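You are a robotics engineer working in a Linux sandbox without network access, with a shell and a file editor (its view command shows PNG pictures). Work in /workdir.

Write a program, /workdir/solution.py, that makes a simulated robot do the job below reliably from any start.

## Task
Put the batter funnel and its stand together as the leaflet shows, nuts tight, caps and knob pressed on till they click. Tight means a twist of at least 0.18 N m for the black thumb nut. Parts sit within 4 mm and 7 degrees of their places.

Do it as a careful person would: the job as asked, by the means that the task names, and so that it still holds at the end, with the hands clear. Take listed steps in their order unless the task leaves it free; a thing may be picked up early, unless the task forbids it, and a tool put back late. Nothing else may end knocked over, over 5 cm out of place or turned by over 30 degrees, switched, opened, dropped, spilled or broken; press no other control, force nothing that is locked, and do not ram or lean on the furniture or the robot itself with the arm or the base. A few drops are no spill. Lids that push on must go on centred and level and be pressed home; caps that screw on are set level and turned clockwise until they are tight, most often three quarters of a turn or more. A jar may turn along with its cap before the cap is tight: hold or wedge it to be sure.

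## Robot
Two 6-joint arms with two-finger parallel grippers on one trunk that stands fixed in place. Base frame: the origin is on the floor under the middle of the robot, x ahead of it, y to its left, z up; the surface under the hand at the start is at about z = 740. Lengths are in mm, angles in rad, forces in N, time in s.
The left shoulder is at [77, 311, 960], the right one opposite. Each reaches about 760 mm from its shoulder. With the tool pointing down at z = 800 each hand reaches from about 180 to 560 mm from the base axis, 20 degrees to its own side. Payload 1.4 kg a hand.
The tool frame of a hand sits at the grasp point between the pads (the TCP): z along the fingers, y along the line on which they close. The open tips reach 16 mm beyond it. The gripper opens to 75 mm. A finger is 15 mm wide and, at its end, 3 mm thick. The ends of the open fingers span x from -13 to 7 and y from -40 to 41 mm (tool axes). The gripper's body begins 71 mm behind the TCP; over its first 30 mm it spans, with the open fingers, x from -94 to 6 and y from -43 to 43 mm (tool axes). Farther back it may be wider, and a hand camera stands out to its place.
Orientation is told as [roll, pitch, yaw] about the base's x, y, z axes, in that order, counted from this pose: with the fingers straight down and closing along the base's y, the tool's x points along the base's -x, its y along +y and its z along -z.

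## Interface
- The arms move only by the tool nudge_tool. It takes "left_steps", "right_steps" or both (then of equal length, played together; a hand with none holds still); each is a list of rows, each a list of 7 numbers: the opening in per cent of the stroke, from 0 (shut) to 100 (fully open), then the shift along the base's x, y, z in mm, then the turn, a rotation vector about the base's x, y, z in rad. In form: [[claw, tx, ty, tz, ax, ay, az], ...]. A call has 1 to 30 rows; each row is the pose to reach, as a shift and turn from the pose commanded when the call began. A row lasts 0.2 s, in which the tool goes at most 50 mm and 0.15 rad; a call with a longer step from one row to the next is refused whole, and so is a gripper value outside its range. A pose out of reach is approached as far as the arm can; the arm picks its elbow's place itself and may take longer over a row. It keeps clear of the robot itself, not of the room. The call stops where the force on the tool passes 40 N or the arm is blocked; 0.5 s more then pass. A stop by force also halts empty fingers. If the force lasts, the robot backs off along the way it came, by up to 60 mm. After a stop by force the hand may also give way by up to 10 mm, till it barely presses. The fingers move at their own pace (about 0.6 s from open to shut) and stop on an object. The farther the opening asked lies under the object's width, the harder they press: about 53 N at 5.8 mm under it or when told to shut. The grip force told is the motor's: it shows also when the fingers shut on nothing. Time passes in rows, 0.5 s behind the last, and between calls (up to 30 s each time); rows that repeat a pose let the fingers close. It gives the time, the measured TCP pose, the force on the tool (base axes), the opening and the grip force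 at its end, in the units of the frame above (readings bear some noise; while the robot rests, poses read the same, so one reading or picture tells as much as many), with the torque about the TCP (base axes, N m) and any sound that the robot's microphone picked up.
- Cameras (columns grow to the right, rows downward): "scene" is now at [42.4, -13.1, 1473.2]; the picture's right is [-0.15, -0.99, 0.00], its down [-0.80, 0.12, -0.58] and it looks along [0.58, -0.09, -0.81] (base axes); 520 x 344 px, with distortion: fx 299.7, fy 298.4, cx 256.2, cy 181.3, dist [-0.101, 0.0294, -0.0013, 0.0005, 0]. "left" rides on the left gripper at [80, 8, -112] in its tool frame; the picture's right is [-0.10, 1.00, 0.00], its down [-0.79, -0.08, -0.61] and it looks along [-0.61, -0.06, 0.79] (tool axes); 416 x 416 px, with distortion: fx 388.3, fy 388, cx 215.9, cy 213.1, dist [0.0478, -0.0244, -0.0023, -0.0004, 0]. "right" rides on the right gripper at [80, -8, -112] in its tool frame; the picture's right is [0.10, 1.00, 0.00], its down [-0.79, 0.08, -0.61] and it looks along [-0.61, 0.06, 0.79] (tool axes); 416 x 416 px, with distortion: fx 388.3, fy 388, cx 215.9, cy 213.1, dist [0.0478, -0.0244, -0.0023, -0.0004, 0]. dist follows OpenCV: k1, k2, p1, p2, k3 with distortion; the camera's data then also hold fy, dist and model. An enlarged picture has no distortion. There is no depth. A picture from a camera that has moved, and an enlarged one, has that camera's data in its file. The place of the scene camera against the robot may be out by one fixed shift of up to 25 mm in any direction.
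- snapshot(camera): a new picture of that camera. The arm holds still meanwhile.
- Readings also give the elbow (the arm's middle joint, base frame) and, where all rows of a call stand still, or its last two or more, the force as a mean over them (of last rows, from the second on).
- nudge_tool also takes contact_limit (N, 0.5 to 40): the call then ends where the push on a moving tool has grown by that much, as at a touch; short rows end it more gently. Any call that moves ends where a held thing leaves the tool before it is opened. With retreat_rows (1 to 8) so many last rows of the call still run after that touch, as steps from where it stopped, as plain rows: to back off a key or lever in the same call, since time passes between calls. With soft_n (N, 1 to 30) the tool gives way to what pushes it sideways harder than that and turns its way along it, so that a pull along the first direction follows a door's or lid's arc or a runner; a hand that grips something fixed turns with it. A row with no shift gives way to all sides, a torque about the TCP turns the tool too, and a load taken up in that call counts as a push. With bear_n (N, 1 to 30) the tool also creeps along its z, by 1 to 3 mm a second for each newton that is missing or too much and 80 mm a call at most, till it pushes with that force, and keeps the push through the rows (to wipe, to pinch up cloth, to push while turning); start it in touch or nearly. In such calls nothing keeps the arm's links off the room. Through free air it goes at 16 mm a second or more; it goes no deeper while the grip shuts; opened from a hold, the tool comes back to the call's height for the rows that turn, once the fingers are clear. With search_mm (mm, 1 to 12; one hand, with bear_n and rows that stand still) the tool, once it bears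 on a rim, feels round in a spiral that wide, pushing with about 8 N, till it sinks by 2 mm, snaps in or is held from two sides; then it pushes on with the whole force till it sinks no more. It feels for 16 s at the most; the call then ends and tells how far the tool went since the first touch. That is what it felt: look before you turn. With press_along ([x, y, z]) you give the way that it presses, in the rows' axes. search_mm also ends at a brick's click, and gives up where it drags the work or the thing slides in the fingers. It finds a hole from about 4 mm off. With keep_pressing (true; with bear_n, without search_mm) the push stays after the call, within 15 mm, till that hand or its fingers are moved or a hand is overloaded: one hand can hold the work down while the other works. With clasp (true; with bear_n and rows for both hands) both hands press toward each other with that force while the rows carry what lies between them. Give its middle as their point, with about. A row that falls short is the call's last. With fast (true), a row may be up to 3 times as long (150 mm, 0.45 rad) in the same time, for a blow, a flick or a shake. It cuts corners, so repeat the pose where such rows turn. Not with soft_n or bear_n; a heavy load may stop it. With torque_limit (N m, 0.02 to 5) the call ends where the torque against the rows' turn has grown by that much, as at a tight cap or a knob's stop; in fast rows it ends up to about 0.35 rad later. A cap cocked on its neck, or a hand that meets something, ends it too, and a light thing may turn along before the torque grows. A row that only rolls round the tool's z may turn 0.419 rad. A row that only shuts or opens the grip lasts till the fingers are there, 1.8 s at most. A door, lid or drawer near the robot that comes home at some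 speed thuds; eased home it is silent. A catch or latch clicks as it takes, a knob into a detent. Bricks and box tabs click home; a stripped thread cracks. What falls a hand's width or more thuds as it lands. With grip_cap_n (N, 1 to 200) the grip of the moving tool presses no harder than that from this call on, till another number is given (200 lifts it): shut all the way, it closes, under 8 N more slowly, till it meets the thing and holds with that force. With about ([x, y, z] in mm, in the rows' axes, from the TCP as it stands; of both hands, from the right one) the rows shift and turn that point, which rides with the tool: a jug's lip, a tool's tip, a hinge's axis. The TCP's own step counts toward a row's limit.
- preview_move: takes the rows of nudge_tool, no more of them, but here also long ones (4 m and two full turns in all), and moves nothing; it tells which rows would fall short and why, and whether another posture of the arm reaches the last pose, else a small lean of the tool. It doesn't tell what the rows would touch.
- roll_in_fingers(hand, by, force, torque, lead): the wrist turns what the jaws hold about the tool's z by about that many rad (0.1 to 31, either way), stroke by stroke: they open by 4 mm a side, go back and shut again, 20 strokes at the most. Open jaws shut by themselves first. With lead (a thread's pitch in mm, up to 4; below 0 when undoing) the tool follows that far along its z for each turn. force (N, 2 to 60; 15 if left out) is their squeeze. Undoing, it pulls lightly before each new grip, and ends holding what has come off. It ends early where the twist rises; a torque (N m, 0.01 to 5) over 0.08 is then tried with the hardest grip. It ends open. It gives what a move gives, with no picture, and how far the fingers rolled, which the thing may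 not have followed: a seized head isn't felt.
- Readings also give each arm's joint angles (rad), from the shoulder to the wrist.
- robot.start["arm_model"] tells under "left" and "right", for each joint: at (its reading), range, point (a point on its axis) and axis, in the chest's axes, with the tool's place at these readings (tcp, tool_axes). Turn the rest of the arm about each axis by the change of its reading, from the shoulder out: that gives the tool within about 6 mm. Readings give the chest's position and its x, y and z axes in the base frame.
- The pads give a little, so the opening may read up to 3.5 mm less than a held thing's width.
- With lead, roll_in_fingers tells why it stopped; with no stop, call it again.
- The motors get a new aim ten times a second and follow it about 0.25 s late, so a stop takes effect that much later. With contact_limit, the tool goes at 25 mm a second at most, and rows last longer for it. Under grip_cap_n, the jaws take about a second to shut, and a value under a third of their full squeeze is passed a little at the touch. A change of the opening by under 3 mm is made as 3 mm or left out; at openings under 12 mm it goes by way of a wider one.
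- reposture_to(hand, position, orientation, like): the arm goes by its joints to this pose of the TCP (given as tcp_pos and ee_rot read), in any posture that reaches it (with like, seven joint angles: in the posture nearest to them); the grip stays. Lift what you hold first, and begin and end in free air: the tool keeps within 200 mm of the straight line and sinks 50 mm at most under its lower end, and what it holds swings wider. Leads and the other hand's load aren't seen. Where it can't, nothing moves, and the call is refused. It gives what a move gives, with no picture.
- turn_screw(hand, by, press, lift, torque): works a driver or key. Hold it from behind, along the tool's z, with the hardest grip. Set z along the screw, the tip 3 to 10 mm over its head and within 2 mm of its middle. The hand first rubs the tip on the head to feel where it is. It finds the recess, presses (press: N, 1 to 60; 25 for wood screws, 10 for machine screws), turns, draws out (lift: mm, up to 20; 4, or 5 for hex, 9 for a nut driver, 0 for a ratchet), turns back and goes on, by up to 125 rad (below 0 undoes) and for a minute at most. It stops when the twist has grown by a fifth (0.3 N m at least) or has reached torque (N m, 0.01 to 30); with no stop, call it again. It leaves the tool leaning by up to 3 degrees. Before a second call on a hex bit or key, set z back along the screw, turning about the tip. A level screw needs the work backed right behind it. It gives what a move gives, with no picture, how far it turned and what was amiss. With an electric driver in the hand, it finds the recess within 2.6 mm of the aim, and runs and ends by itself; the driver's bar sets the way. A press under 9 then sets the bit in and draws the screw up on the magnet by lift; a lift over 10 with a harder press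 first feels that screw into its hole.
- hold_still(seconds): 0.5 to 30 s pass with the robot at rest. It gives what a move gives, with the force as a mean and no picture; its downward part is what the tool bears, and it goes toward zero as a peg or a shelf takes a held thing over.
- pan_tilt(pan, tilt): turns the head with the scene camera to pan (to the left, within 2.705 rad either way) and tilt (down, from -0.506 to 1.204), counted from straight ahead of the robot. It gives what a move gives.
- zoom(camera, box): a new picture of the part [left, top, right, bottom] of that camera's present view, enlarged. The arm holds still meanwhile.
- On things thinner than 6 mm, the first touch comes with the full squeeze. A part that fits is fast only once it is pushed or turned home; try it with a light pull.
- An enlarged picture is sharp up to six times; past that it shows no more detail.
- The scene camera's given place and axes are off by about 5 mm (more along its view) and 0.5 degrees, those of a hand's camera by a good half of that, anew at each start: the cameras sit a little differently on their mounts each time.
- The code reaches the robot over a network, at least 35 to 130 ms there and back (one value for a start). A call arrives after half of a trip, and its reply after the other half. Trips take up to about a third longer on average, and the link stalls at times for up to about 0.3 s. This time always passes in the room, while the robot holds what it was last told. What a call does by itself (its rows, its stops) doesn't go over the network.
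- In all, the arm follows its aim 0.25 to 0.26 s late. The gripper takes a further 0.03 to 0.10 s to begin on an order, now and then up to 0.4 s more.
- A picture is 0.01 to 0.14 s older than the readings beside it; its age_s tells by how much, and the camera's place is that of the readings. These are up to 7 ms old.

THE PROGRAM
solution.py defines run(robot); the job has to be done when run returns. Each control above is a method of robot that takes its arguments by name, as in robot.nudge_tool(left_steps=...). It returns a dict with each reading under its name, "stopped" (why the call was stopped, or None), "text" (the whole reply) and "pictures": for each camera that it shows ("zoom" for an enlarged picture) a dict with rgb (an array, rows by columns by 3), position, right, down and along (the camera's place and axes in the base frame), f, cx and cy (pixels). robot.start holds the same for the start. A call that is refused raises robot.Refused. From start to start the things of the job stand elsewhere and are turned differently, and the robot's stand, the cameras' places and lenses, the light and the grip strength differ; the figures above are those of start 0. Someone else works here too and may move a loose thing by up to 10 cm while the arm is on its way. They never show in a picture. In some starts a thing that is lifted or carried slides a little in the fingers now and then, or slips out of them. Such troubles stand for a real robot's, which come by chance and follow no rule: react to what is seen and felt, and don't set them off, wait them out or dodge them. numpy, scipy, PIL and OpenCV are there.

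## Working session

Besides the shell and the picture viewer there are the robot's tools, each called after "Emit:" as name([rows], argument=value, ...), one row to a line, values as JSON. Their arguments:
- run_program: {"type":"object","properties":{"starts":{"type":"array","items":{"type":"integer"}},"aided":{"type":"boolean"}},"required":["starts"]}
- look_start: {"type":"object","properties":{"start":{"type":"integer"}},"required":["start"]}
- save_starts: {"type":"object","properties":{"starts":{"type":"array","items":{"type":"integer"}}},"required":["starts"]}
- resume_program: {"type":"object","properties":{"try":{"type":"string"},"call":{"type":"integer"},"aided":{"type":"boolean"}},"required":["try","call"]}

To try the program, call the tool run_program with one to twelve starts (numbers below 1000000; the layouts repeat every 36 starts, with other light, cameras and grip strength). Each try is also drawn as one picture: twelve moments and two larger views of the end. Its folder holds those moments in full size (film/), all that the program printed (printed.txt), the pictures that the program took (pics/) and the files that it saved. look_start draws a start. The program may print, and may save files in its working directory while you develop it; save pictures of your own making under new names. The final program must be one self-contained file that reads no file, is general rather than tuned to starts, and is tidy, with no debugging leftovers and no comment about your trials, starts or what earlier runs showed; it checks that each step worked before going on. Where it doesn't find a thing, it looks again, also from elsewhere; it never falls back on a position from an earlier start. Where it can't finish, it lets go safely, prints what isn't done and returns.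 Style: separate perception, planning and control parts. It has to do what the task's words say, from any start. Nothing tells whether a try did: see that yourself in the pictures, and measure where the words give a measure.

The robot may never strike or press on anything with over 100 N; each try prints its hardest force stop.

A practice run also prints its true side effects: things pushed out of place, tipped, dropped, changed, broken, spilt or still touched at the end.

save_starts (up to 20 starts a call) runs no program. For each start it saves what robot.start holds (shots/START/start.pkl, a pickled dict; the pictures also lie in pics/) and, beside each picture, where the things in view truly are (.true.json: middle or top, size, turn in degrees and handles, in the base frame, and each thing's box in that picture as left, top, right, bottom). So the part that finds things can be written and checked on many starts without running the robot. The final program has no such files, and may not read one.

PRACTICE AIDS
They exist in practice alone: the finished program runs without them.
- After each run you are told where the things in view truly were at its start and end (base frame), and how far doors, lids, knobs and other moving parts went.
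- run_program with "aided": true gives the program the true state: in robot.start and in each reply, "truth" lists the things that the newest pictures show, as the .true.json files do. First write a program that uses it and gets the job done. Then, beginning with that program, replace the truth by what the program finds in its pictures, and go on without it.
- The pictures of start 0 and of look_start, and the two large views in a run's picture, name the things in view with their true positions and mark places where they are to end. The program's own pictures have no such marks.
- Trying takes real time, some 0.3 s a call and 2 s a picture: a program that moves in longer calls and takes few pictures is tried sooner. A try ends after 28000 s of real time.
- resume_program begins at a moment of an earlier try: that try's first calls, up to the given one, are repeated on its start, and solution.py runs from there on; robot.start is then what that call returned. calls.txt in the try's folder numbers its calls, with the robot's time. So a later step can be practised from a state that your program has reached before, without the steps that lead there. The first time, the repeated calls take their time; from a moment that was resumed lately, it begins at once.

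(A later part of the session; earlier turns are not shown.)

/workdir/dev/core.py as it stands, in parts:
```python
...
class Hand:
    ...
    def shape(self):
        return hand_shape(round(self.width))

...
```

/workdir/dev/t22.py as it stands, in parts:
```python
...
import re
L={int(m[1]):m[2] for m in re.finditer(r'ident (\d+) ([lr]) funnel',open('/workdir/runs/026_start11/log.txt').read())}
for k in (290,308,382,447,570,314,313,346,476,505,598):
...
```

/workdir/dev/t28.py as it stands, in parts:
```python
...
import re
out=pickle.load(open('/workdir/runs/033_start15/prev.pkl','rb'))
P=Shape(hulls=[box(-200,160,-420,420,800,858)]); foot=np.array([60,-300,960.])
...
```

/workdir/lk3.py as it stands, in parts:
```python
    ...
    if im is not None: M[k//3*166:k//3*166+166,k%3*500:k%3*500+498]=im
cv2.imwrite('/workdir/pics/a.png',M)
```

```bash
cd /workdir && grep -B3 -A0 "TROUBLE" runs/034_start15/log.txt runs/034_start16/log.txt runs/034_start8/log.txt | cut -d/ -f2- | sed 's/034_start//; s/\/log.txt//' | grep -v "look.*head" | cut -c1-190; grep -B1 "TROUBLE.*seen" runs/034_start1/log.txt | cut -c1-190
```

```text
15-[108 127s] plan wide nozzle right 31.48 7.0 7.0 1.0 False [-201.    20.8  749.9] 113.0
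15-[110 137s] ident 71 r wide nozzle no
15:[110 137s] TROUBLE wide nozzle it isn't where it was seen
--
15-[167 161s] plan wide nozzle right 31.6 7.0 7.0 1.0 False [-197.2   20.   749.9] 113.0
15-[170 175s] ident 108 r wide nozzle no
15:[170 175s] TROUBLE wide nozzle it isn't where it was seen
--
15-[218 193s] ident 134 l wide nozzle OK [-197.1   21.3  749.9] [zle 113 e0.80 c0.93 g3.46 m3180] [zle 179 e0.51 c0.82 g2.65 m2094]
15-[218 193s] plan wide nozzle right 31.47 7.0 7.0 1.0 False [-197.1   21.2  749.9] 113.0
15-[221 206s] ident 135 r wide nozzle no
15:[221 206s] TROUBLE wide nozzle it isn't where it was seen
--
15-[288 250s] grip 19.5 27.9
15-[290 251s] look 164 r 0.79 s2.2 wide nozzle:0.79/269/4.3
15-[291 251s] STOPPED stopped in row 19 (right hand): the held thing left the tool; the commanded pose is now the measured one
15:[291 256s] TROUBLE wide nozzle stopped in row 19 (right hand): the held thing left the tool; the commanded pose is now the measured one
--
16-[78 98s] plan wide nozzle right 8.65 10.0 14.0 1.0 True [-145.  -213.6  763.2] 0.0
16-[80 102s] ident 49 r wide nozzle no [-164.7 -217.6  762.8] [zle 90 e0.55 c-0.01 g0.22 m142.6] [zle 112 e0.44 c-0.00 g0.15 m90.05]
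16:[80 102s] TROUBLE wide nozzle it isn't where it was seen
--
16-[510 463s] plan cap left 18.03 39.0 14.0 1.0 False [171.6 271.6 748.8] 89.0
16-[512 470s] ident 245 l cap no [181.5 275.2 747.1] [cap 1 e0.52 c0.10 g0.24 m101.9] [cap 89 e0.54 c0.24 g0.10 m44.72]
16:[512 470s] TROUBLE cap on the left leg it isn't where it was seen
--
16-[546 481s] ident 260 head cap OK [171.5 271.6 748.8] [cap 90 e1.00 c0.96 g4.28 m2010] [cap 0 e0.74 c0.96 g3.92 m1838]
16-[547 481s] ident 261 head cap no [  68.9 -442.5  748.9] [cap 90 e0.24 c0.18 g0.97 m326] [cap 57 e0.44 c0.23 g0.94 m323.3]
16-[549 495s] ident 262 l cap OK [-172.7   38.7  749.1] [cap 89 e0.68 c0.71 g4.29 m2411] [cap 90 e0.72 c0.72 g3.98 m2114]
16:[549 495s] TROUBLE cap on the left leg no hand can bring it to its place
--
16-[582 502s] ident 277 head cap OK [171.5 271.5 748.8] [cap 90 e1.00 c0.96 g4.27 m2005] [cap 0 e0.69 c0.96 g3.91 m1819]
16-[583 502s] ident 278 head cap no [  42.3 -426.2  758.7] [cap 0 e0.21 c0.17 g1.00 m347.3] [cap 57 e0.62 c0.21 g0.92 m322.5]
16-[585 516s] ident 279 l cap OK [-172.    38.4  749.7] [cap 85 e0.94 c0.84 g3.82 m2462] [cap 88 e0.69 c0.84 g3.51 m1890]
16:[585 516s] TROUBLE cap on the left leg no hand can bring it to its place
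--
16-[740 632s] ident 340 l cap no [169.9 398.  751.9] [cap 62 e0.14 c0.01 g0.83 m267.1] [cap 89 e0.49 c0.04 g0.58 m222.3]
16-[740 632s] plan cap left 17.72 40.0 14.0 1.0 False [173.9 270.9 748.9] 90.0
16-[742 640s] ident 341 l cap no [150.4 272.2 760.4] [cap 89 e0.62 c0.38 g0.00 m1.71] [cap 89 e0.63 c0.36 g0.00 m0.1619]
16:[742 640s] TROUBLE cap on the right leg it isn't where it was seen
--
16-[778 656s] ident 357 l cap no [168.  393.8 748.9] [cap 89 e0.44 c0.06 g0.79 m310.7] [cap 130 e0.13 c0.04 g0.92 m294.2]
16-[778 656s] plan cap left 17.65 40.0 14.0 1.0 False [174.1 271.2 748.9] 90.0
16-[780 665s] ident 358 l cap no [155.  269.7 761.1] [cap 90 e0.36 c0.25 g0.03 m11.52] [cap 1 e0.56 c0.30 g0.01 m4.159]
16:[780 665s] TROUBLE cap on the right leg it isn't where it was seen
--
16-[816 680s] ident 374 l cap no [167.8 395.  748.9] [cap 89 e0.49 c0.09 g1.07 m432.3] [cap 45 e0.17 c0.04 g1.23 m402.7]
16-[816 680s] plan cap left 17.74 40.0 14.0 1.0 False [173.7 271.1 748.9] 90.0
16-[818 690s] ident 375 l cap no [150.9 272.1 760.2] [cap 89 e0.64 c0.37 g0.00 m0.6165] [cap 0 e0.45 c0.26 g0.00 m0.1021]
16:[818 690s] TROUBLE cap on the right leg it isn't where it was seen
--
16-[854 706s] ident 391 l cap no [167.9 395.5 748.9] [cap 89 e0.44 c0.09 g1.06 m417.6] [cap 48 e0.15 c0.04 g1.22 m397.7]
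16-[854 706s] plan cap left 17.67 40.0 14.0 1.0 False [174.  271.5 748.9] 90.0
16-[856 715s] ident 392 l cap no [150.6 272.2 760.5] [cap 89 e0.60 c0.38 g0.01 m5.17] [cap 0 e0.46 c0.32 g0.01 m2.927]
16:[856 715s] TROUBLE cap on the right leg it isn't where it was seen
--
8-[82 108s] plan wide nozzle right 28.88 38.0 14.0 1.0 False [ 189.8 -227.5  750.1] 112.0
8:[82 108s] TROUBLE wide nozzle the right arm has no free way
--
8-[255 280s] plan drip cup right 7.13 32.0 14.0 1.0 True [104.1 162.8 763. ] 2.0
8-[258 291s] ident 128 r drip cup no [ 74.3 137.4 780. ] [cup 89 e0.47 c-0.24 g0.60 m2067] [cup 90 e0.46 c-0.16 g0.53 m1870]
8:[258 291s] TROUBLE drip cup it isn't where it was seen
[174 199s] ident 95 l drip cup no [ 82.9 196.9 778.9] [cup 89 e0.25 c-0.18 g0.60 m1888] [cup 91 e0.28 c-0.19 g0.54 m1740]
[174 199s] TROUBLE drip cup it isn't where it was seen
```

```bash
cd /workdir && cat > lk.py <<'E'
"""lk.py size RUN:ids RUN:ids ...   (old form: RUN ids size)"""
import sys,glob,cv2,numpy as np
a=sys.argv[1:]
if not a[0].isdigit(): a=[a[2] if len(a)>2 else '300',a[0]+':'+a[1]]
size=int(a[0]); files=[]
for g in a[1:]:
    r,ids=g.split(':'); d=sorted(glob.glob('/workdir/runs/'+r.replace('.','_start')))[-1]
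    for x in ids.split(','):
        if x.endswith('r'): files.append(f'{d}/looks/{int(x[:-1]):03d}r.jpg')
        else: files+=[f'{d}/looks/{i:03d}.jpg' for i in range(int(x.split('-')[0]),int(x.split('-')[-1])+1)]
cols=min(len(files),1500//size)
M=np.zeros((size*((len(files)+cols-1)//cols),size*cols,3),np.uint8)
for k,f in enumerate(files):
    im=cv2.imread(f)
    if im is None: continue
    im=cv2.resize(im,(size,size*im.shape[0]//im.shape[1]),interpolation=cv2.INTER_AREA); M[k//cols*size:k//cols*size+im.shape[0],k%cols*size:k%cols*size+size]=im
cv2.imwrite('/workdir/pics/a.png',M)
E
```

```text
(no output)
```

```bash
cd /workdir && python3 lk.py 300 034.0:260,270 034.14:373 034.15:71,108,135,162-164 034.16:49,245,262,341,260 034.8:128 034.1:95 034.14:380
```

```text
(no output)
```

View /workdir/pics/a.png

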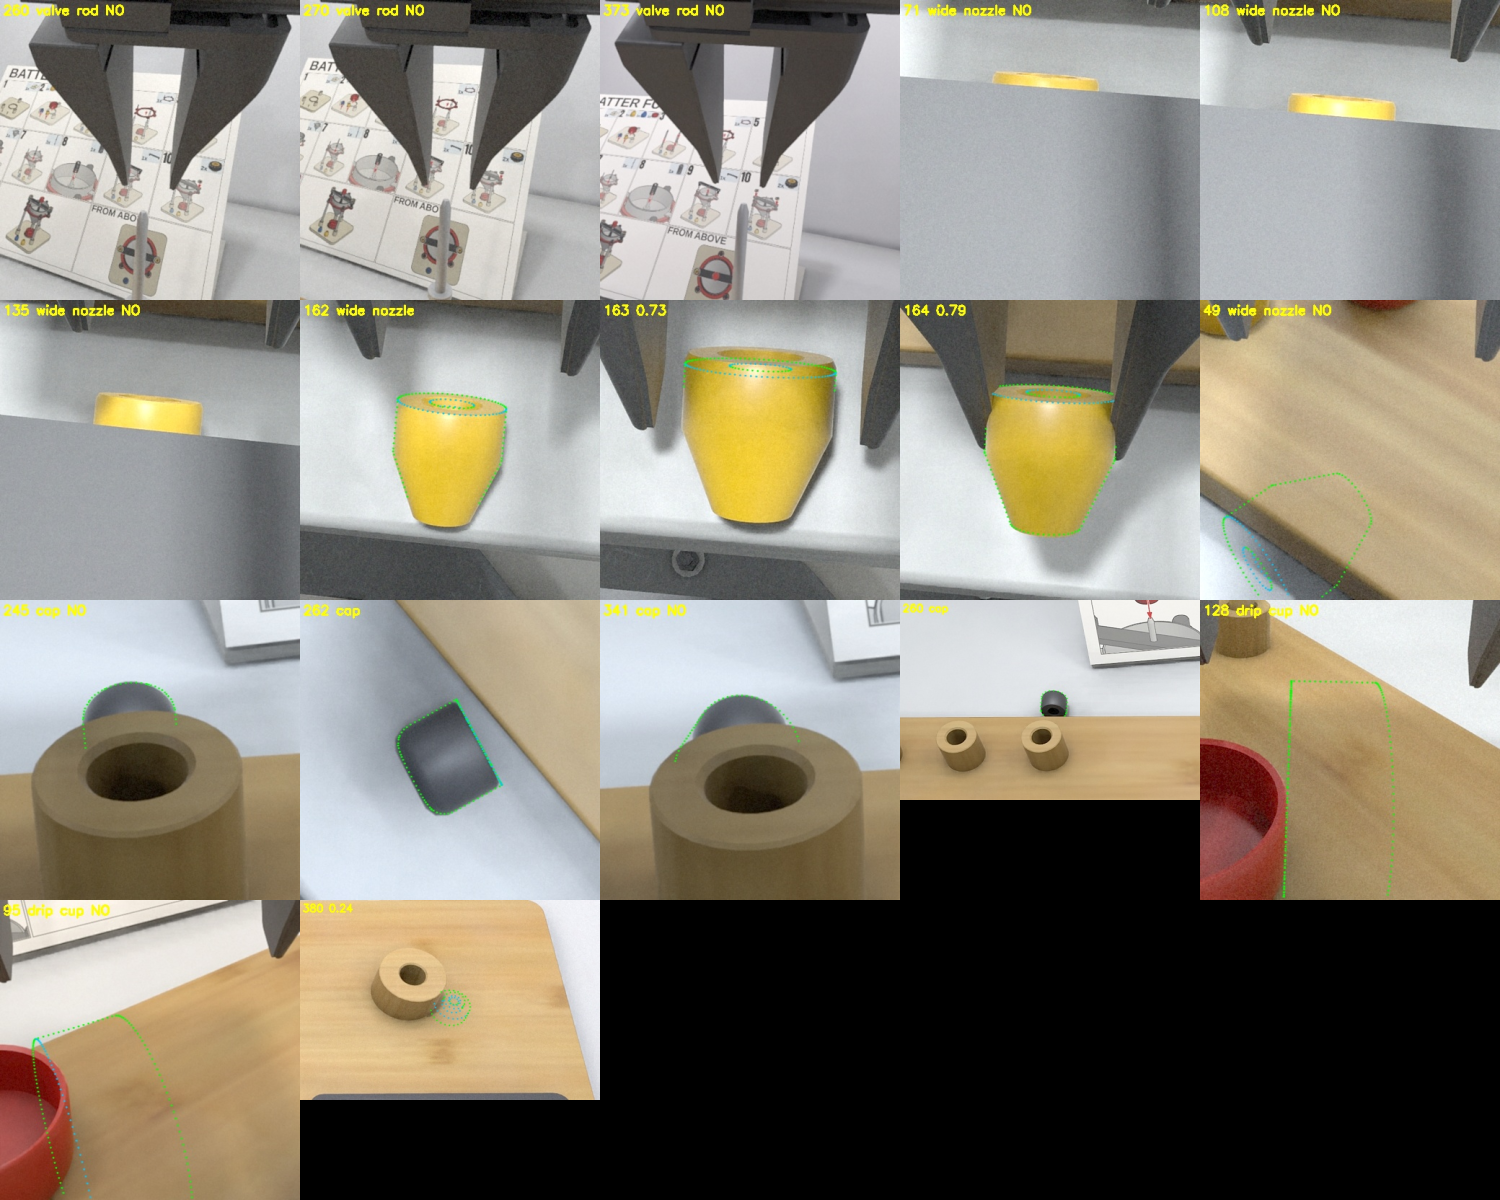

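```bash
cd /workdir && grep -h "verify" runs/034_*/log.txt | cut -d' ' -f4- | sort | awk '{printf "%s; ",$0} END{print ""}' | sed 's/  */ /g' | fold -w 220; grep -h "press\|land" runs/034_*/log.txt | cut -d' ' -f3- | awk '{printf "%s; ",$0} END{print ""}' | sed 's/  */ /g' | fold -w 220; awk '/===== cap on the left/,0' runs/034_start6/log.txt | grep -v "^ \|head" | cut -c1-150 | head -60 | tail -42
```

```text
bridge [-0.4 0.8 0.4 0. ]; cap on the far leg [ 0. -0.5 0.8 0. ]; cap on the left leg [-0.2 -0.5 0.7 0. ]; cap on the right leg [-0.4 0.7 1.8 0. ]; cap on the right leg [-0.5 0.9 1.9 0. ]; carrier ring [ 0.3 -0. 0.5 0. ]
; carrier ring [ 0.9 -0.5 0.5 0. ]; carrier ring [-0.2 -0.1 0.7 0. ]; carrier ring [-0.4 0.3 0.3 0. ]; carrier ring [-0.4 0.5 0.5 0. ]; drip cup [ 0.9 0.3 -0.9 0. ]; drip cup [ 1.3 -1.3 -1.1 0. ]; drip cup [ 1.8 -0.9 -0.
9 0. ]; drip cup [ 1.9 1. -0.9 0. ]; drip cup [ 3.5 0.9 -0.1 0. ]; drip cup [-2. -3.2 2.2 0.1]; far leg [-0. 0.3 0.8 0. ]; far leg [-0.3 0.6 0.7 0. ]; far leg [-0.5 -1.3 1.1 0. ]; far leg [0.3 0.3 0.2 0. ]; far leg [1. 3
.3 1.1 0. ]; funnel [ 0.3 0.4 -0.6 0. ]; funnel [-0.3 -0.4 0.1 0.1]; funnel [-0.8 -0.6 -0. 0. ]; left leg [ 0. 0.2 -0. 0. ]; left leg [-0. 0.8 -0.2 0. ]; left leg [-0. -1.4 -0.1 0. ]; left leg [-0.1 0.6 -0.1 0. ]; left l
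eg [-0.4 -0.1 -0.4 0. ]; left thumb nut [-0.4 0.1 1.1 0. ]; left thumb nut [0.1 0.3 6.7 0. ]; narrow nozzle [ 0.5 2.4 -0.2 0. ]; narrow nozzle [-0. -1. 0.6 0. ]; narrow nozzle [-0.1 -0. 0.9 0. ]; narrow nozzle [-0.2 1.2 
1.3 0. ]; narrow nozzle [-0.2 -0.7 1.3 0. ]; narrow nozzle [-0.3 -0.6 0.7 0. ]; narrow nozzle [-0.4 0.3 0.9 0. ]; narrow nozzle [-0.4 -0.7 0.9 0. ]; narrow nozzle [-0.5 1.1 1.2 0. ]; narrow nozzle [0.1 0.3 1. 0. ]; narro
w nozzle [0.1 1.2 0.2 0. ]; right leg [ 0.1 -0.4 0.4 0. ]; right leg [-0. 0.4 1.1 0. ]; right leg [-0.1 0. 1.1 0. ]; right leg [-0.1 -1. 0.4 0. ]; right leg [0.2 0.4 0.9 0. ]; right thumb nut [ 0.3 -0.1 0.5 0. ]; right t
humb nut [-0.1 -0.3 6.8 0. ]; spring [1.6 0. 0.1 0. ]; valve rod [-0.1 -0.2 0.7 0. ]; wide nozzle [ 0.4 -1.4 0.3 0. ]; wide nozzle [ 0.6 -1. 0.7 0. ]; wide nozzle [ 0.7 -0.4 0.5 0. ]; wide nozzle [-0.1 0.1 0.9 0. ]; wide
 nozzle [-0.1 0.8 1.1 0. ]; wide nozzle [-0.5 0.6 1.1 0. ]; wide nozzle [-0.8 0.5 1.1 0. ]; wide nozzle [0. 1.4 1. 0. ]; wide nozzle [0.3 0.3 1. 0. ]; wide nozzle [0.5 1.7 1.2 0. ]; wide nozzle [1. 0.4 1.2 0. ]; 
press 17 False [-2.8, -1.0, -0.9]; press 26 True [6.9, 4.1, 0.9]; press 17 False [-0.3, -0.9, 0.5]; press 26 True [-2.4, 1.1, -0.2]; press 17 False [1.0, -0.3, -1.0]; press 26 True [-3.3, 4.3, -0.2]; press 17 True [-7.1,
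 4.8, -3.1]; press 17 True [-0.1, 0.7, 1.2]; press 17 False [3.9, -1.3, 1.4]; press 26 False [-0.9, 0.4, 0.0]; press 32 True [-3.9, 2.6, -2.6]; press 17 True [-2.7, -0.6, -1.2]; press 17 False [-1.0, -1.2, -1.3]; press 2
6 True [-0.4, -1.5, 0.6]; press 17 False [-1.8, 0.7, -1.4]; press 26 True [2.0, -4.0, 0.1]; press 17 False [1.6, 1.9, -0.2]; press 26 True [4.7, 2.8, 2.8]; press 17 False [-1.7, 2.0, 0.6]; press 26 True [-3.4, 4.0, -2.9]
; press 17 False [0.3, -1.3, -0.9]; press 26 True [-3.8, -1.4, -0.7]; land [ 0.1 -0.3 -0.6 0. -0. -0. ] 0; press 28 True [-3.5, -1.9, -2.1]; press 17 False [0.1, 0.1, 0.6]; press 26 True [-1.4, -0.3, 1.4]; 
[549 543s] steer left [ 0.2  0.  -1.1 -4.9  0.9 -1.9] 3
[550 545s] entered [ 4.3 -3.   9.9  0. ]
[553 547s] steer left [  0.8   0.5   0.4 -11.9  -2.8  28.4] 2
[554 547s] look 243 l 0.84 s0.9 cap:0.82/77/0.0 carrier ring:0.84/422/0.5
[555 547s] jolt 0.65 0.82
[555 547s] look 244 r 0.92 s2.9 cap:0.82/60/1.6 carrier ring:0.93/674/0.6
[559 551s] steer left [  0.1   0.5  -0.1 -21.  -11.8  11.8] 4
[560 553s] entered [ 3.  -4.1 11.5  0. ]
[564 556s] steer left [ 0.4 -0.2  0.2 -3.8 -5.  10.7] 2
[565 556s] look 245 l 0.92 s2.8 cap:0.78/80/0.2 carrier ring:0.94/689/1.5
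[566 556s] jolt 0.67 0.87
[566 556s] look 246 r 0.87 s1.9 cap:0.87/67/0.6 carrier ring:0.87/674/0.1
[571 561s] steer left [-0.5  0.2  0.6 -3.1 15.4 -4.6] 4
[572 562s] entered [ 4.1 -3.1 11.   0. ]
[576 565s] steer left [ -0.    0.6   0.4  -4.7  -6.6 -11.2] 2
[577 565s] look 247 l 0.89 s2.6 cap:0.73/83/0.5 carrier ring:0.91/640/1.7
[578 565s] look 248 r 0.90 s1.9 cap:0.67/68/0.7 carrier ring:0.93/699/0.6
[582 569s] steer left [  0.    0.1   0.8  -1.4 -12.8  10.3] 4
[583 571s] entered [ 2.2 -2.1 11.2  0. ]
[584 572s] steer left [ 0.6  0.4 -1.1  2.7  2.   0. ] 0
[585 572s] look 249 l 0.90 s2.1 cap:0.74/82/0.1 carrier ring:0.92/661/1.3
[586 572s] look 250 r 0.91 s1.5 cap:0.79/67/0.6 carrier ring:0.92/690/0.5
[589 574s] steer left [-0.1 -0.   0.   0.2 -7.6 -5. ] 3
[590 576s] entered [ 1.5 -3.9 11.4  0. ]
[594 579s] steer left [  0.3  -0.7   0.7  -6.5 -12.2 -10.1] 2
[595 579s] look 251 l 0.90 s2.8 cap:0.77/84/0.0 carrier ring:0.92/556/2.0
[596 579s] look 252 r 0.86 s1.7 cap:0.69/67/0.5 carrier ring:0.88/679/0.7
[598 581s] steer left [-0.3  0.1  0.6 -9.9 -7.9 -7.5] 2
[599 582s] entered [ 2.  -2.4 11.   0. ]
[601 584s] steer left [ 0.4  0.6  0.  -8.9 -0.8 -2.6] 1
[602 584s] look 253 l 0.89 s2.9 cap:0.78/83/0.1 carrier ring:0.90/581/2.1
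[603 584s] look 254 r 0.90 s2.2 cap:0.69/67/0.8 carrier ring:0.92/677/0.8
[608 589s] steer left [  0.5  -0.8   0.4  -5.6 -20.4   1.4] 4
[609 590s] entered [ 0.8 -2.8 10.9  0. ]
[610 591s] steer left [ 0.7 -0.6  0.3 -0.6 -2.2 -0. ] 0
[611 591s] look 255 l 0.91 s1.6 cap:0.87/85/0.0 carrier ring:0.92/553/1.0
[612 591s] look 256 r 0.90 s1.7 cap:0.75/66/0.4 carrier ring:0.92/674/0.4
[617 595s] steer left [ -0.4   0.3  -1.1 -16.2  -4.1 -10.8] 4
[618 597s] entered [ 2.7 -0.4 10.4  0. ]
[620 599s] steer left [ -0.2   0.2   0.5  -1.9  -5.2 -13.8] 1
[621 599s] look 257 l 0.90 s2.4 cap:0.81/83/0.1 carrier ring:0.91/527/1.7
[622 599s] look 258 r 0.91 s2.0 cap:0.72/65/0.7 carrier ring:0.93/683/0.7
```

```bash
cd /workdir && awk '/===== cap on the left/,0' runs/034_start6/log.txt | grep -v "^ \|head" | cut -c1-150 | head -18; python3 lk.py 300 034.6:237-246
```

```text
[500 502s] ===== cap on the left leg
[506 502s] plan cap left 19.79 29.0 14.0 1.0 False [-198.2  237.3  746.8] 179.0
[508 510s] ident 222 l cap OK [-198.1  240.4  748.9] [cap 90 e0.64 c0.77 g4.42 m2290] [cap 1 e0.89 c0.73 g3.69 m2182]
[514 510s] plan cap left 9.63 19.0 14.0 1.0 True [-199.   238.   748.6] 89.0
[516 516s] ident 229 l cap OK [-196.9  238.3  746.8] [cap 1 e0.96 c0.87 g2.34 m1476] [cap 180 e0.85 c0.87 g2.44 m1413]
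[522 516s] plan cap left 8.57 20.0 14.0 1.0 True [-197.3  238.1  746.8] 1.0
[524 520s] ident 236 l cap OK [-195.8  236.7  747. ] [cap 7 e0.88 c0.85 g4.75 m3000] [cap 180 e0.83 c0.86 g5.17 m2956]
[530 527s] steer left [-2.   0.6  0.1 12.8 30.6 -1.4] 4
[531 527s] look 237 l 0.89 s1.4 cap:0.89/206/0.9
[533 529s] steer left [-0.6  0.1 -0.2 -0.  23.1 -6.8] 2
[536 531s] steer left [-1.4 -0.1  0.5  2.5 -2.1 -3.2] 1
[537 532s] grip 17.1 55.2
[539 534s] look 238 l 0.89 s1.7 cap:0.89/106/0.2
[542 539s] look 239 l 0.87 s1.3 cap:0.97/75/0.3 carrier ring:0.86/445/1.1
[543 539s] look 240 r 0.89 s1.9 cap:0.70/63/1.3 carrier ring:0.90/676/0.5
[544 541s] steer left [-0.1 -0.8 -1.7  1.  -0.7  0. ] 0
[545 541s] look 241 l 0.84 s3.2 cap:0.83/76/0.0 carrier ring:0.84/404/2.3
[546 541s] look 242 r 0.87 s2.5 cap:0.73/61/0.9 carrier ring:0.89/671/0.7
```

View /workdir/pics/a.png

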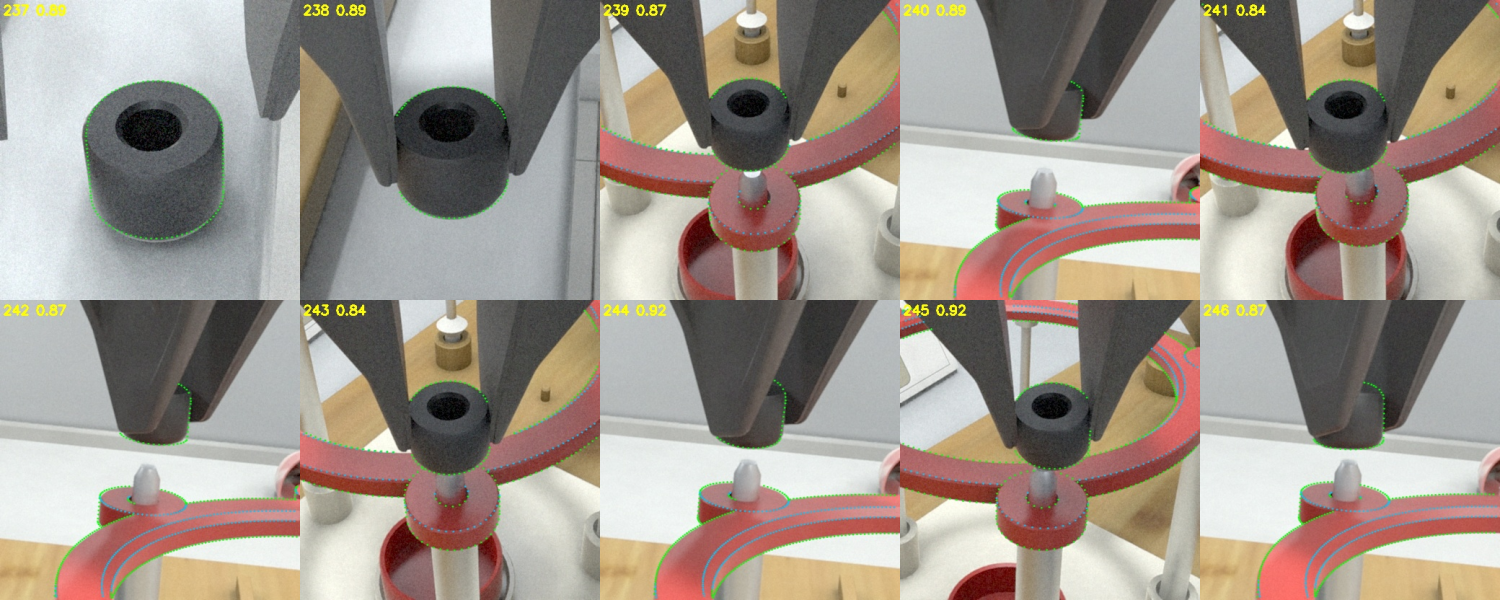

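```bash
cd /workdir && python3 lk.py 498 034.6:222,229,236,222r,229r,236r; grep -h "ident.* [lr] .* OK" runs/034_*/log.txt | cut -d' ' -f5- | sed 's/OK \[[^]]*\]//' | sort | cut -c1-110 | grep -v "leg\|ring\|funnel\|bridge\|rod" | awk '{printf "%s;\n",$0}' | sed 's/  */ /g' | head -90 | paste - - | cut -c1-230
```

```text
l cap [cap 1 e0.96 c0.87 g2.34 m1476] [cap 180 e0.85 c0.87 g2.44 m1413];	l cap [cap 2 e0.94 c0.87 g5.48 m3556] [cap 90 e0.84 c0.89 g5.43 m3150];
l cap [cap 2 e0.99 c0.92 g4.79 m3213] [cap 89 e0.71 c0.91 g4.59 m2533];	l cap [cap 3 e0.94 c0.82 g5.41 m3470] [cap 89 e0.87 c0.81 g5.53 m3181];
l cap [cap 3 e0.99 c0.96 g3.95 m2675] [cap 89 e0.73 c0.97 g3.64 m2053];	l cap [cap 3 e1.00 c0.70 g5.20 m3316] [cap 180 e0.70 c0.73 g5.37 m2829];
l cap [cap 4 e0.92 c0.68 g3.69 m2263] [cap 89 e0.68 c0.70 g3.82 m1977];	l cap [cap 4 e0.94 c0.74 g4.43 m2797] [cap 89 e0.82 c0.75 g4.60 m2558];
l cap [cap 7 e0.88 c0.85 g4.75 m3000] [cap 180 e0.83 c0.86 g5.17 m2956];	l cap [cap 85 e0.94 c0.84 g3.82 m2462] [cap 88 e0.69 c0.84 g3.51 m1890];
l cap [cap 89 e0.68 c0.71 g4.29 m2411] [cap 90 e0.72 c0.72 g3.98 m2114];	l cap [cap 90 e0.64 c0.77 g4.42 m2290] [cap 1 e0.89 c0.73 g3.69 m2182];
l cap [cap 90 e0.73 c0.88 g4.23 m2344] [cap 90 e0.71 c0.89 g3.51 m1925];	l cap [cap 90 e0.74 c0.88 g4.24 m2354] [cap 90 e0.70 c0.88 g3.47 m1896];
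l cap [cap 90 e0.74 c0.88 g4.25 m2355] [cap 90 e0.72 c0.89 g3.47 m1916];	l cap [cap 90 e0.74 c0.88 g4.25 m2359] [cap 90 e0.69 c0.89 g3.49 m1901];
l drip cup [cup 0 e0.65 c0.90 g1.85 m1.028e+04] [cup 180 e0.70 c0.91 g1.83 m9618];	l drip cup [cup 0 e0.73 c0.93 g2.67 m1.543e+04] [cup 179 e0.68 c0.94 g2.29 m1.203e+04];
l drip cup [cup 0 e0.80 c0.94 g2.96 m1.764e+04] [cup 179 e0.68 c0.94 g2.37 m1.245e+04];	l drip cup [cup 0 e0.83 c0.93 g2.55 m1.538e+04] [cup 178 e0.60 c0.93 g1.87 m9447];
l drip cup [cup 0 e0.88 c0.82 g2.00 m1.194e+04] [cup 90 e0.53 c0.65 g1.65 m7536];	l drip cup [cup 1 e0.67 c0.95 g2.05 m1.161e+04] [cup 179 e0.72 c0.94 g1.86 m9967];
l drip cup [cup 1 e0.69 c0.94 g2.63 m1.499e+04] [cup 179 e0.63 c0.94 g2.07 m1.059e+04];	l drip cup [cup 1 e0.81 c0.92 g2.31 m1.381e+04] [cup 179 e0.76 c0.93 g1.91 m1.033e+04];
l drip cup [cup 1 e0.84 c0.95 g2.60 m1.583e+04] [cup 180 e0.72 c0.95 g2.01 m1.077e+04];	l narrow nozzle [zle 0 e0.95 c0.88 g4.24 m4426] [zle 89 e0.62 c0.86 g3.64 m3046];
l narrow nozzle [zle 0 e0.99 c0.86 g4.37 m4616] [zle 112 e0.42 c0.82 g3.74 m2835];	l narrow nozzle [zle 0 e0.99 c0.88 g3.82 m4060] [zle 90 e0.47 c0.76 g3.33 m2545];
l narrow nozzle [zle 1 e0.98 c0.84 g4.14 m4337] [zle 89 e0.56 c0.77 g3.62 m2885];	l narrow nozzle [zle 1 e0.98 c0.88 g3.23 m3415] [zle 90 e0.65 c0.77 g2.90 m2416];
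l narrow nozzle [zle 110 e0.90 c0.96 g3.37 m3524] [zle 0 e0.57 c0.87 g2.82 m2421];	l narrow nozzle [zle 113 e0.96 c0.81 g3.79 m3899] [zle 90 e0.54 c0.83 g2.77 m2230];
l narrow nozzle [zle 90 e0.86 c0.57 g2.93 m2528] [zle 1 e0.52 c0.43 g1.98 m1484];	l narrow nozzle [zle 90 e1.00 c0.62 g2.59 m2579] [zle 1 e0.49 c0.47 g1.95 m1460];
l wide nozzle [zle 0 e1.00 c0.94 g3.94 m4090] [zle 113 e0.71 c0.90 g3.57 m3145];	l wide nozzle [zle 111 e0.75 c0.80 g0.81 m710.6] [zle 1 e0.51 c0.73 g0.71 m572.8];
l wide nozzle [zle 113 e0.72 c0.91 g3.63 m3216] [zle 113 e0.41 c0.82 g2.71 m2222];	l wide nozzle [zle 113 e0.80 c0.93 g3.46 m3180] [zle 179 e0.51 c0.82 g2.65 m2094];
l wide nozzle [zle 114 e0.80 c0.92 g3.46 m3179] [zle 179 e0.48 c0.82 g2.69 m2094];	r cap [cap 1 e0.99 c0.97 g4.29 m2908] [cap 91 e0.78 c0.94 g4.60 m2632];
r cap [cap 180 e0.79 c0.98 g3.91 m2269] [cap 1 e0.84 c0.98 g3.49 m2147];	r cap [cap 2 e0.89 c0.96 g5.15 m3352] [cap 91 e0.82 c0.97 g5.02 m2939];
r cap [cap 2 e0.97 c0.75 g4.59 m2931] [cap 90 e0.75 c0.73 g4.92 m2645];	r cap [cap 4 e0.94 c0.73 g4.47 m2806] [cap 90 e0.85 c0.73 g4.63 m2587];
r cap [cap 84 e0.88 c0.88 g3.15 m2002] [cap 89 e0.85 c0.89 g2.99 m1739];	r cap [cap 89 e0.81 c0.90 g3.58 m2226] [cap 89 e0.78 c0.90 g3.34 m1896];
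r cap [cap 90 e0.73 c0.51 g1.53 m771.5] [cap 91 e0.63 c0.49 g1.38 m662.5];	r drip cup [cup 0 e0.69 c0.93 g2.21 m1.261e+04] [cup 179 e0.83 c0.95 g1.90 m1.059e+04];
r drip cup [cup 0 e0.74 c0.93 g3.10 m1.806e+04] [cup 179 e0.74 c0.94 g2.63 m1.411e+04];	r drip cup [cup 1 e0.78 c0.94 g2.23 m1.324e+04] [cup 179 e0.83 c0.94 g1.84 m1.03e+04];
r drip cup [cup 1 e0.80 c0.94 g2.33 m1.393e+04] [cup 179 e0.75 c0.94 g1.89 m1.023e+04];	r drip cup [cup 1 e0.81 c0.93 g2.30 m1.378e+04] [cup 180 e0.82 c0.95 g1.87 m1.038e+04];
r drip cup [cup 1 e0.83 c0.93 g2.47 m1.491e+04] [cup 180 e0.82 c0.95 g2.06 m1.144e+04];	r drip cup [cup 19 e0.72 c0.93 g2.89 m1.668e+04] [cup 159 e0.51 c0.94 g3.20 m1.506e+04];
r drip cup [cup 2 e0.63 c0.94 g2.30 m1.279e+04] [cup 179 e0.71 c0.93 g1.75 m9285];	r drip cup [cup 26 e0.63 c0.91 g2.03 m1.116e+04] [cup 89 e0.47 c0.87 g1.57 m7392];
r knob [nob 1 e0.94 c0.97 g4.01 m5669] [nob 89 e0.82 c0.93 g3.95 m4902];	r narrow nozzle [zle 0 e0.96 c0.89 g4.03 m4231] [zle 90 e0.61 c0.79 g4.20 m3448];
r narrow nozzle [zle 0 e0.99 c0.82 g4.38 m4578] [zle 90 e0.54 c0.68 g3.72 m2882];	r narrow nozzle [zle 0 e0.99 c0.87 g2.77 m2938] [zle 180 e0.72 c0.77 g2.26 m1931];
r narrow nozzle [zle 0 e0.99 c0.89 g2.89 m3082] [zle 112 e0.43 c0.85 g2.34 m1793];	r narrow nozzle [zle 1 e0.98 c0.93 g4.27 m4573] [zle 89 e0.47 c0.89 g4.05 m3201];
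r narrow nozzle [zle 1 e1.00 c0.90 g4.36 m4655] [zle 90 e0.49 c0.84 g4.02 m3156];	r narrow nozzle [zle 108 e0.87 c0.98 g2.76 m2850] [zle 1 e0.60 c0.92 g2.21 m1943];
r narrow nozzle [zle 112 e0.69 c0.97 g3.58 m3177] [zle 179 e0.40 c0.90 g3.24 m2478];	r narrow nozzle [zle 114 e0.79 c0.97 g2.52 m2329] [zle 90 e0.67 c0.91 g2.29 m1987];
r thumb nut [nut 1 e0.54 c0.83 g2.88 m3191] [nut 179 e0.64 c0.77 g2.17 m2294];	r thumb nut [nut 1 e0.59 c0.84 g4.11 m4680] [nut 180 e0.61 c0.78 g3.47 m3626];
r wide nozzle [zle 0 e0.99 c0.72 g2.11 m2155] [zle 90 e0.58 c0.61 g1.91 m1480];	r wide nozzle [zle 0 e0.99 c0.97 g3.43 m3723] [zle 113 e0.59 c0.90 g2.39 m1999];
r wide nozzle [zle 0 e0.99 c0.98 g2.92 m3173] [zle 90 e0.60 c0.94 g2.33 m1977];	r wide nozzle [zle 0 e0.99 c0.98 g3.93 m4264] [zle 113 e0.58 c0.95 g3.72 m3132];
r wide nozzle [zle 0 e1.00 c0.71 g2.10 m2148] [zle 90 e0.47 c0.61 g1.51 m1113];	r wide nozzle [zle 0 e1.00 c0.84 g3.11 m3273] [zle 90 e0.70 c0.77 g2.61 m2212];
r wide nozzle [zle 0 e1.00 c0.89 g3.83 m4092] [zle 113 e0.48 c0.88 g3.52 m2781];	r wide nozzle [zle 0 e1.00 c0.97 g2.27 m2466] [zle 90 e0.35 c0.83 g1.96 m1440];
r wide nozzle [zle 0 e1.00 c0.97 g3.63 m3938] [zle 113 e0.66 c0.88 g2.77 m2384];	r wide nozzle [zle 1 e1.00 c0.84 g1.94 m2048] [zle 90 e0.66 c0.71 g1.63 m1343];
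r wide nozzle [zle 110 e0.78 c0.85 g2.87 m2779] [zle 89 e0.58 c0.82 g2.41 m1967];	r wide nozzle [zle 111 e0.81 c0.94 g2.99 m2996] [zle 0 e0.67 c0.83 g2.17 m1922];
r wide nozzle [zle 112 e0.88 c0.93 g1.25 m1291] [zle 89 e0.60 c0.78 g1.14 m930.6];	r wide nozzle [zle 113 e0.80 c0.91 g3.07 m2808] [zle 90 e0.49 c0.82 g2.75 m2149];
r wide nozzle [zle 90 e0.96 c0.78 g3.87 m3963] [zle 179 e0.35 c0.74 g3.04 m2195];	
```

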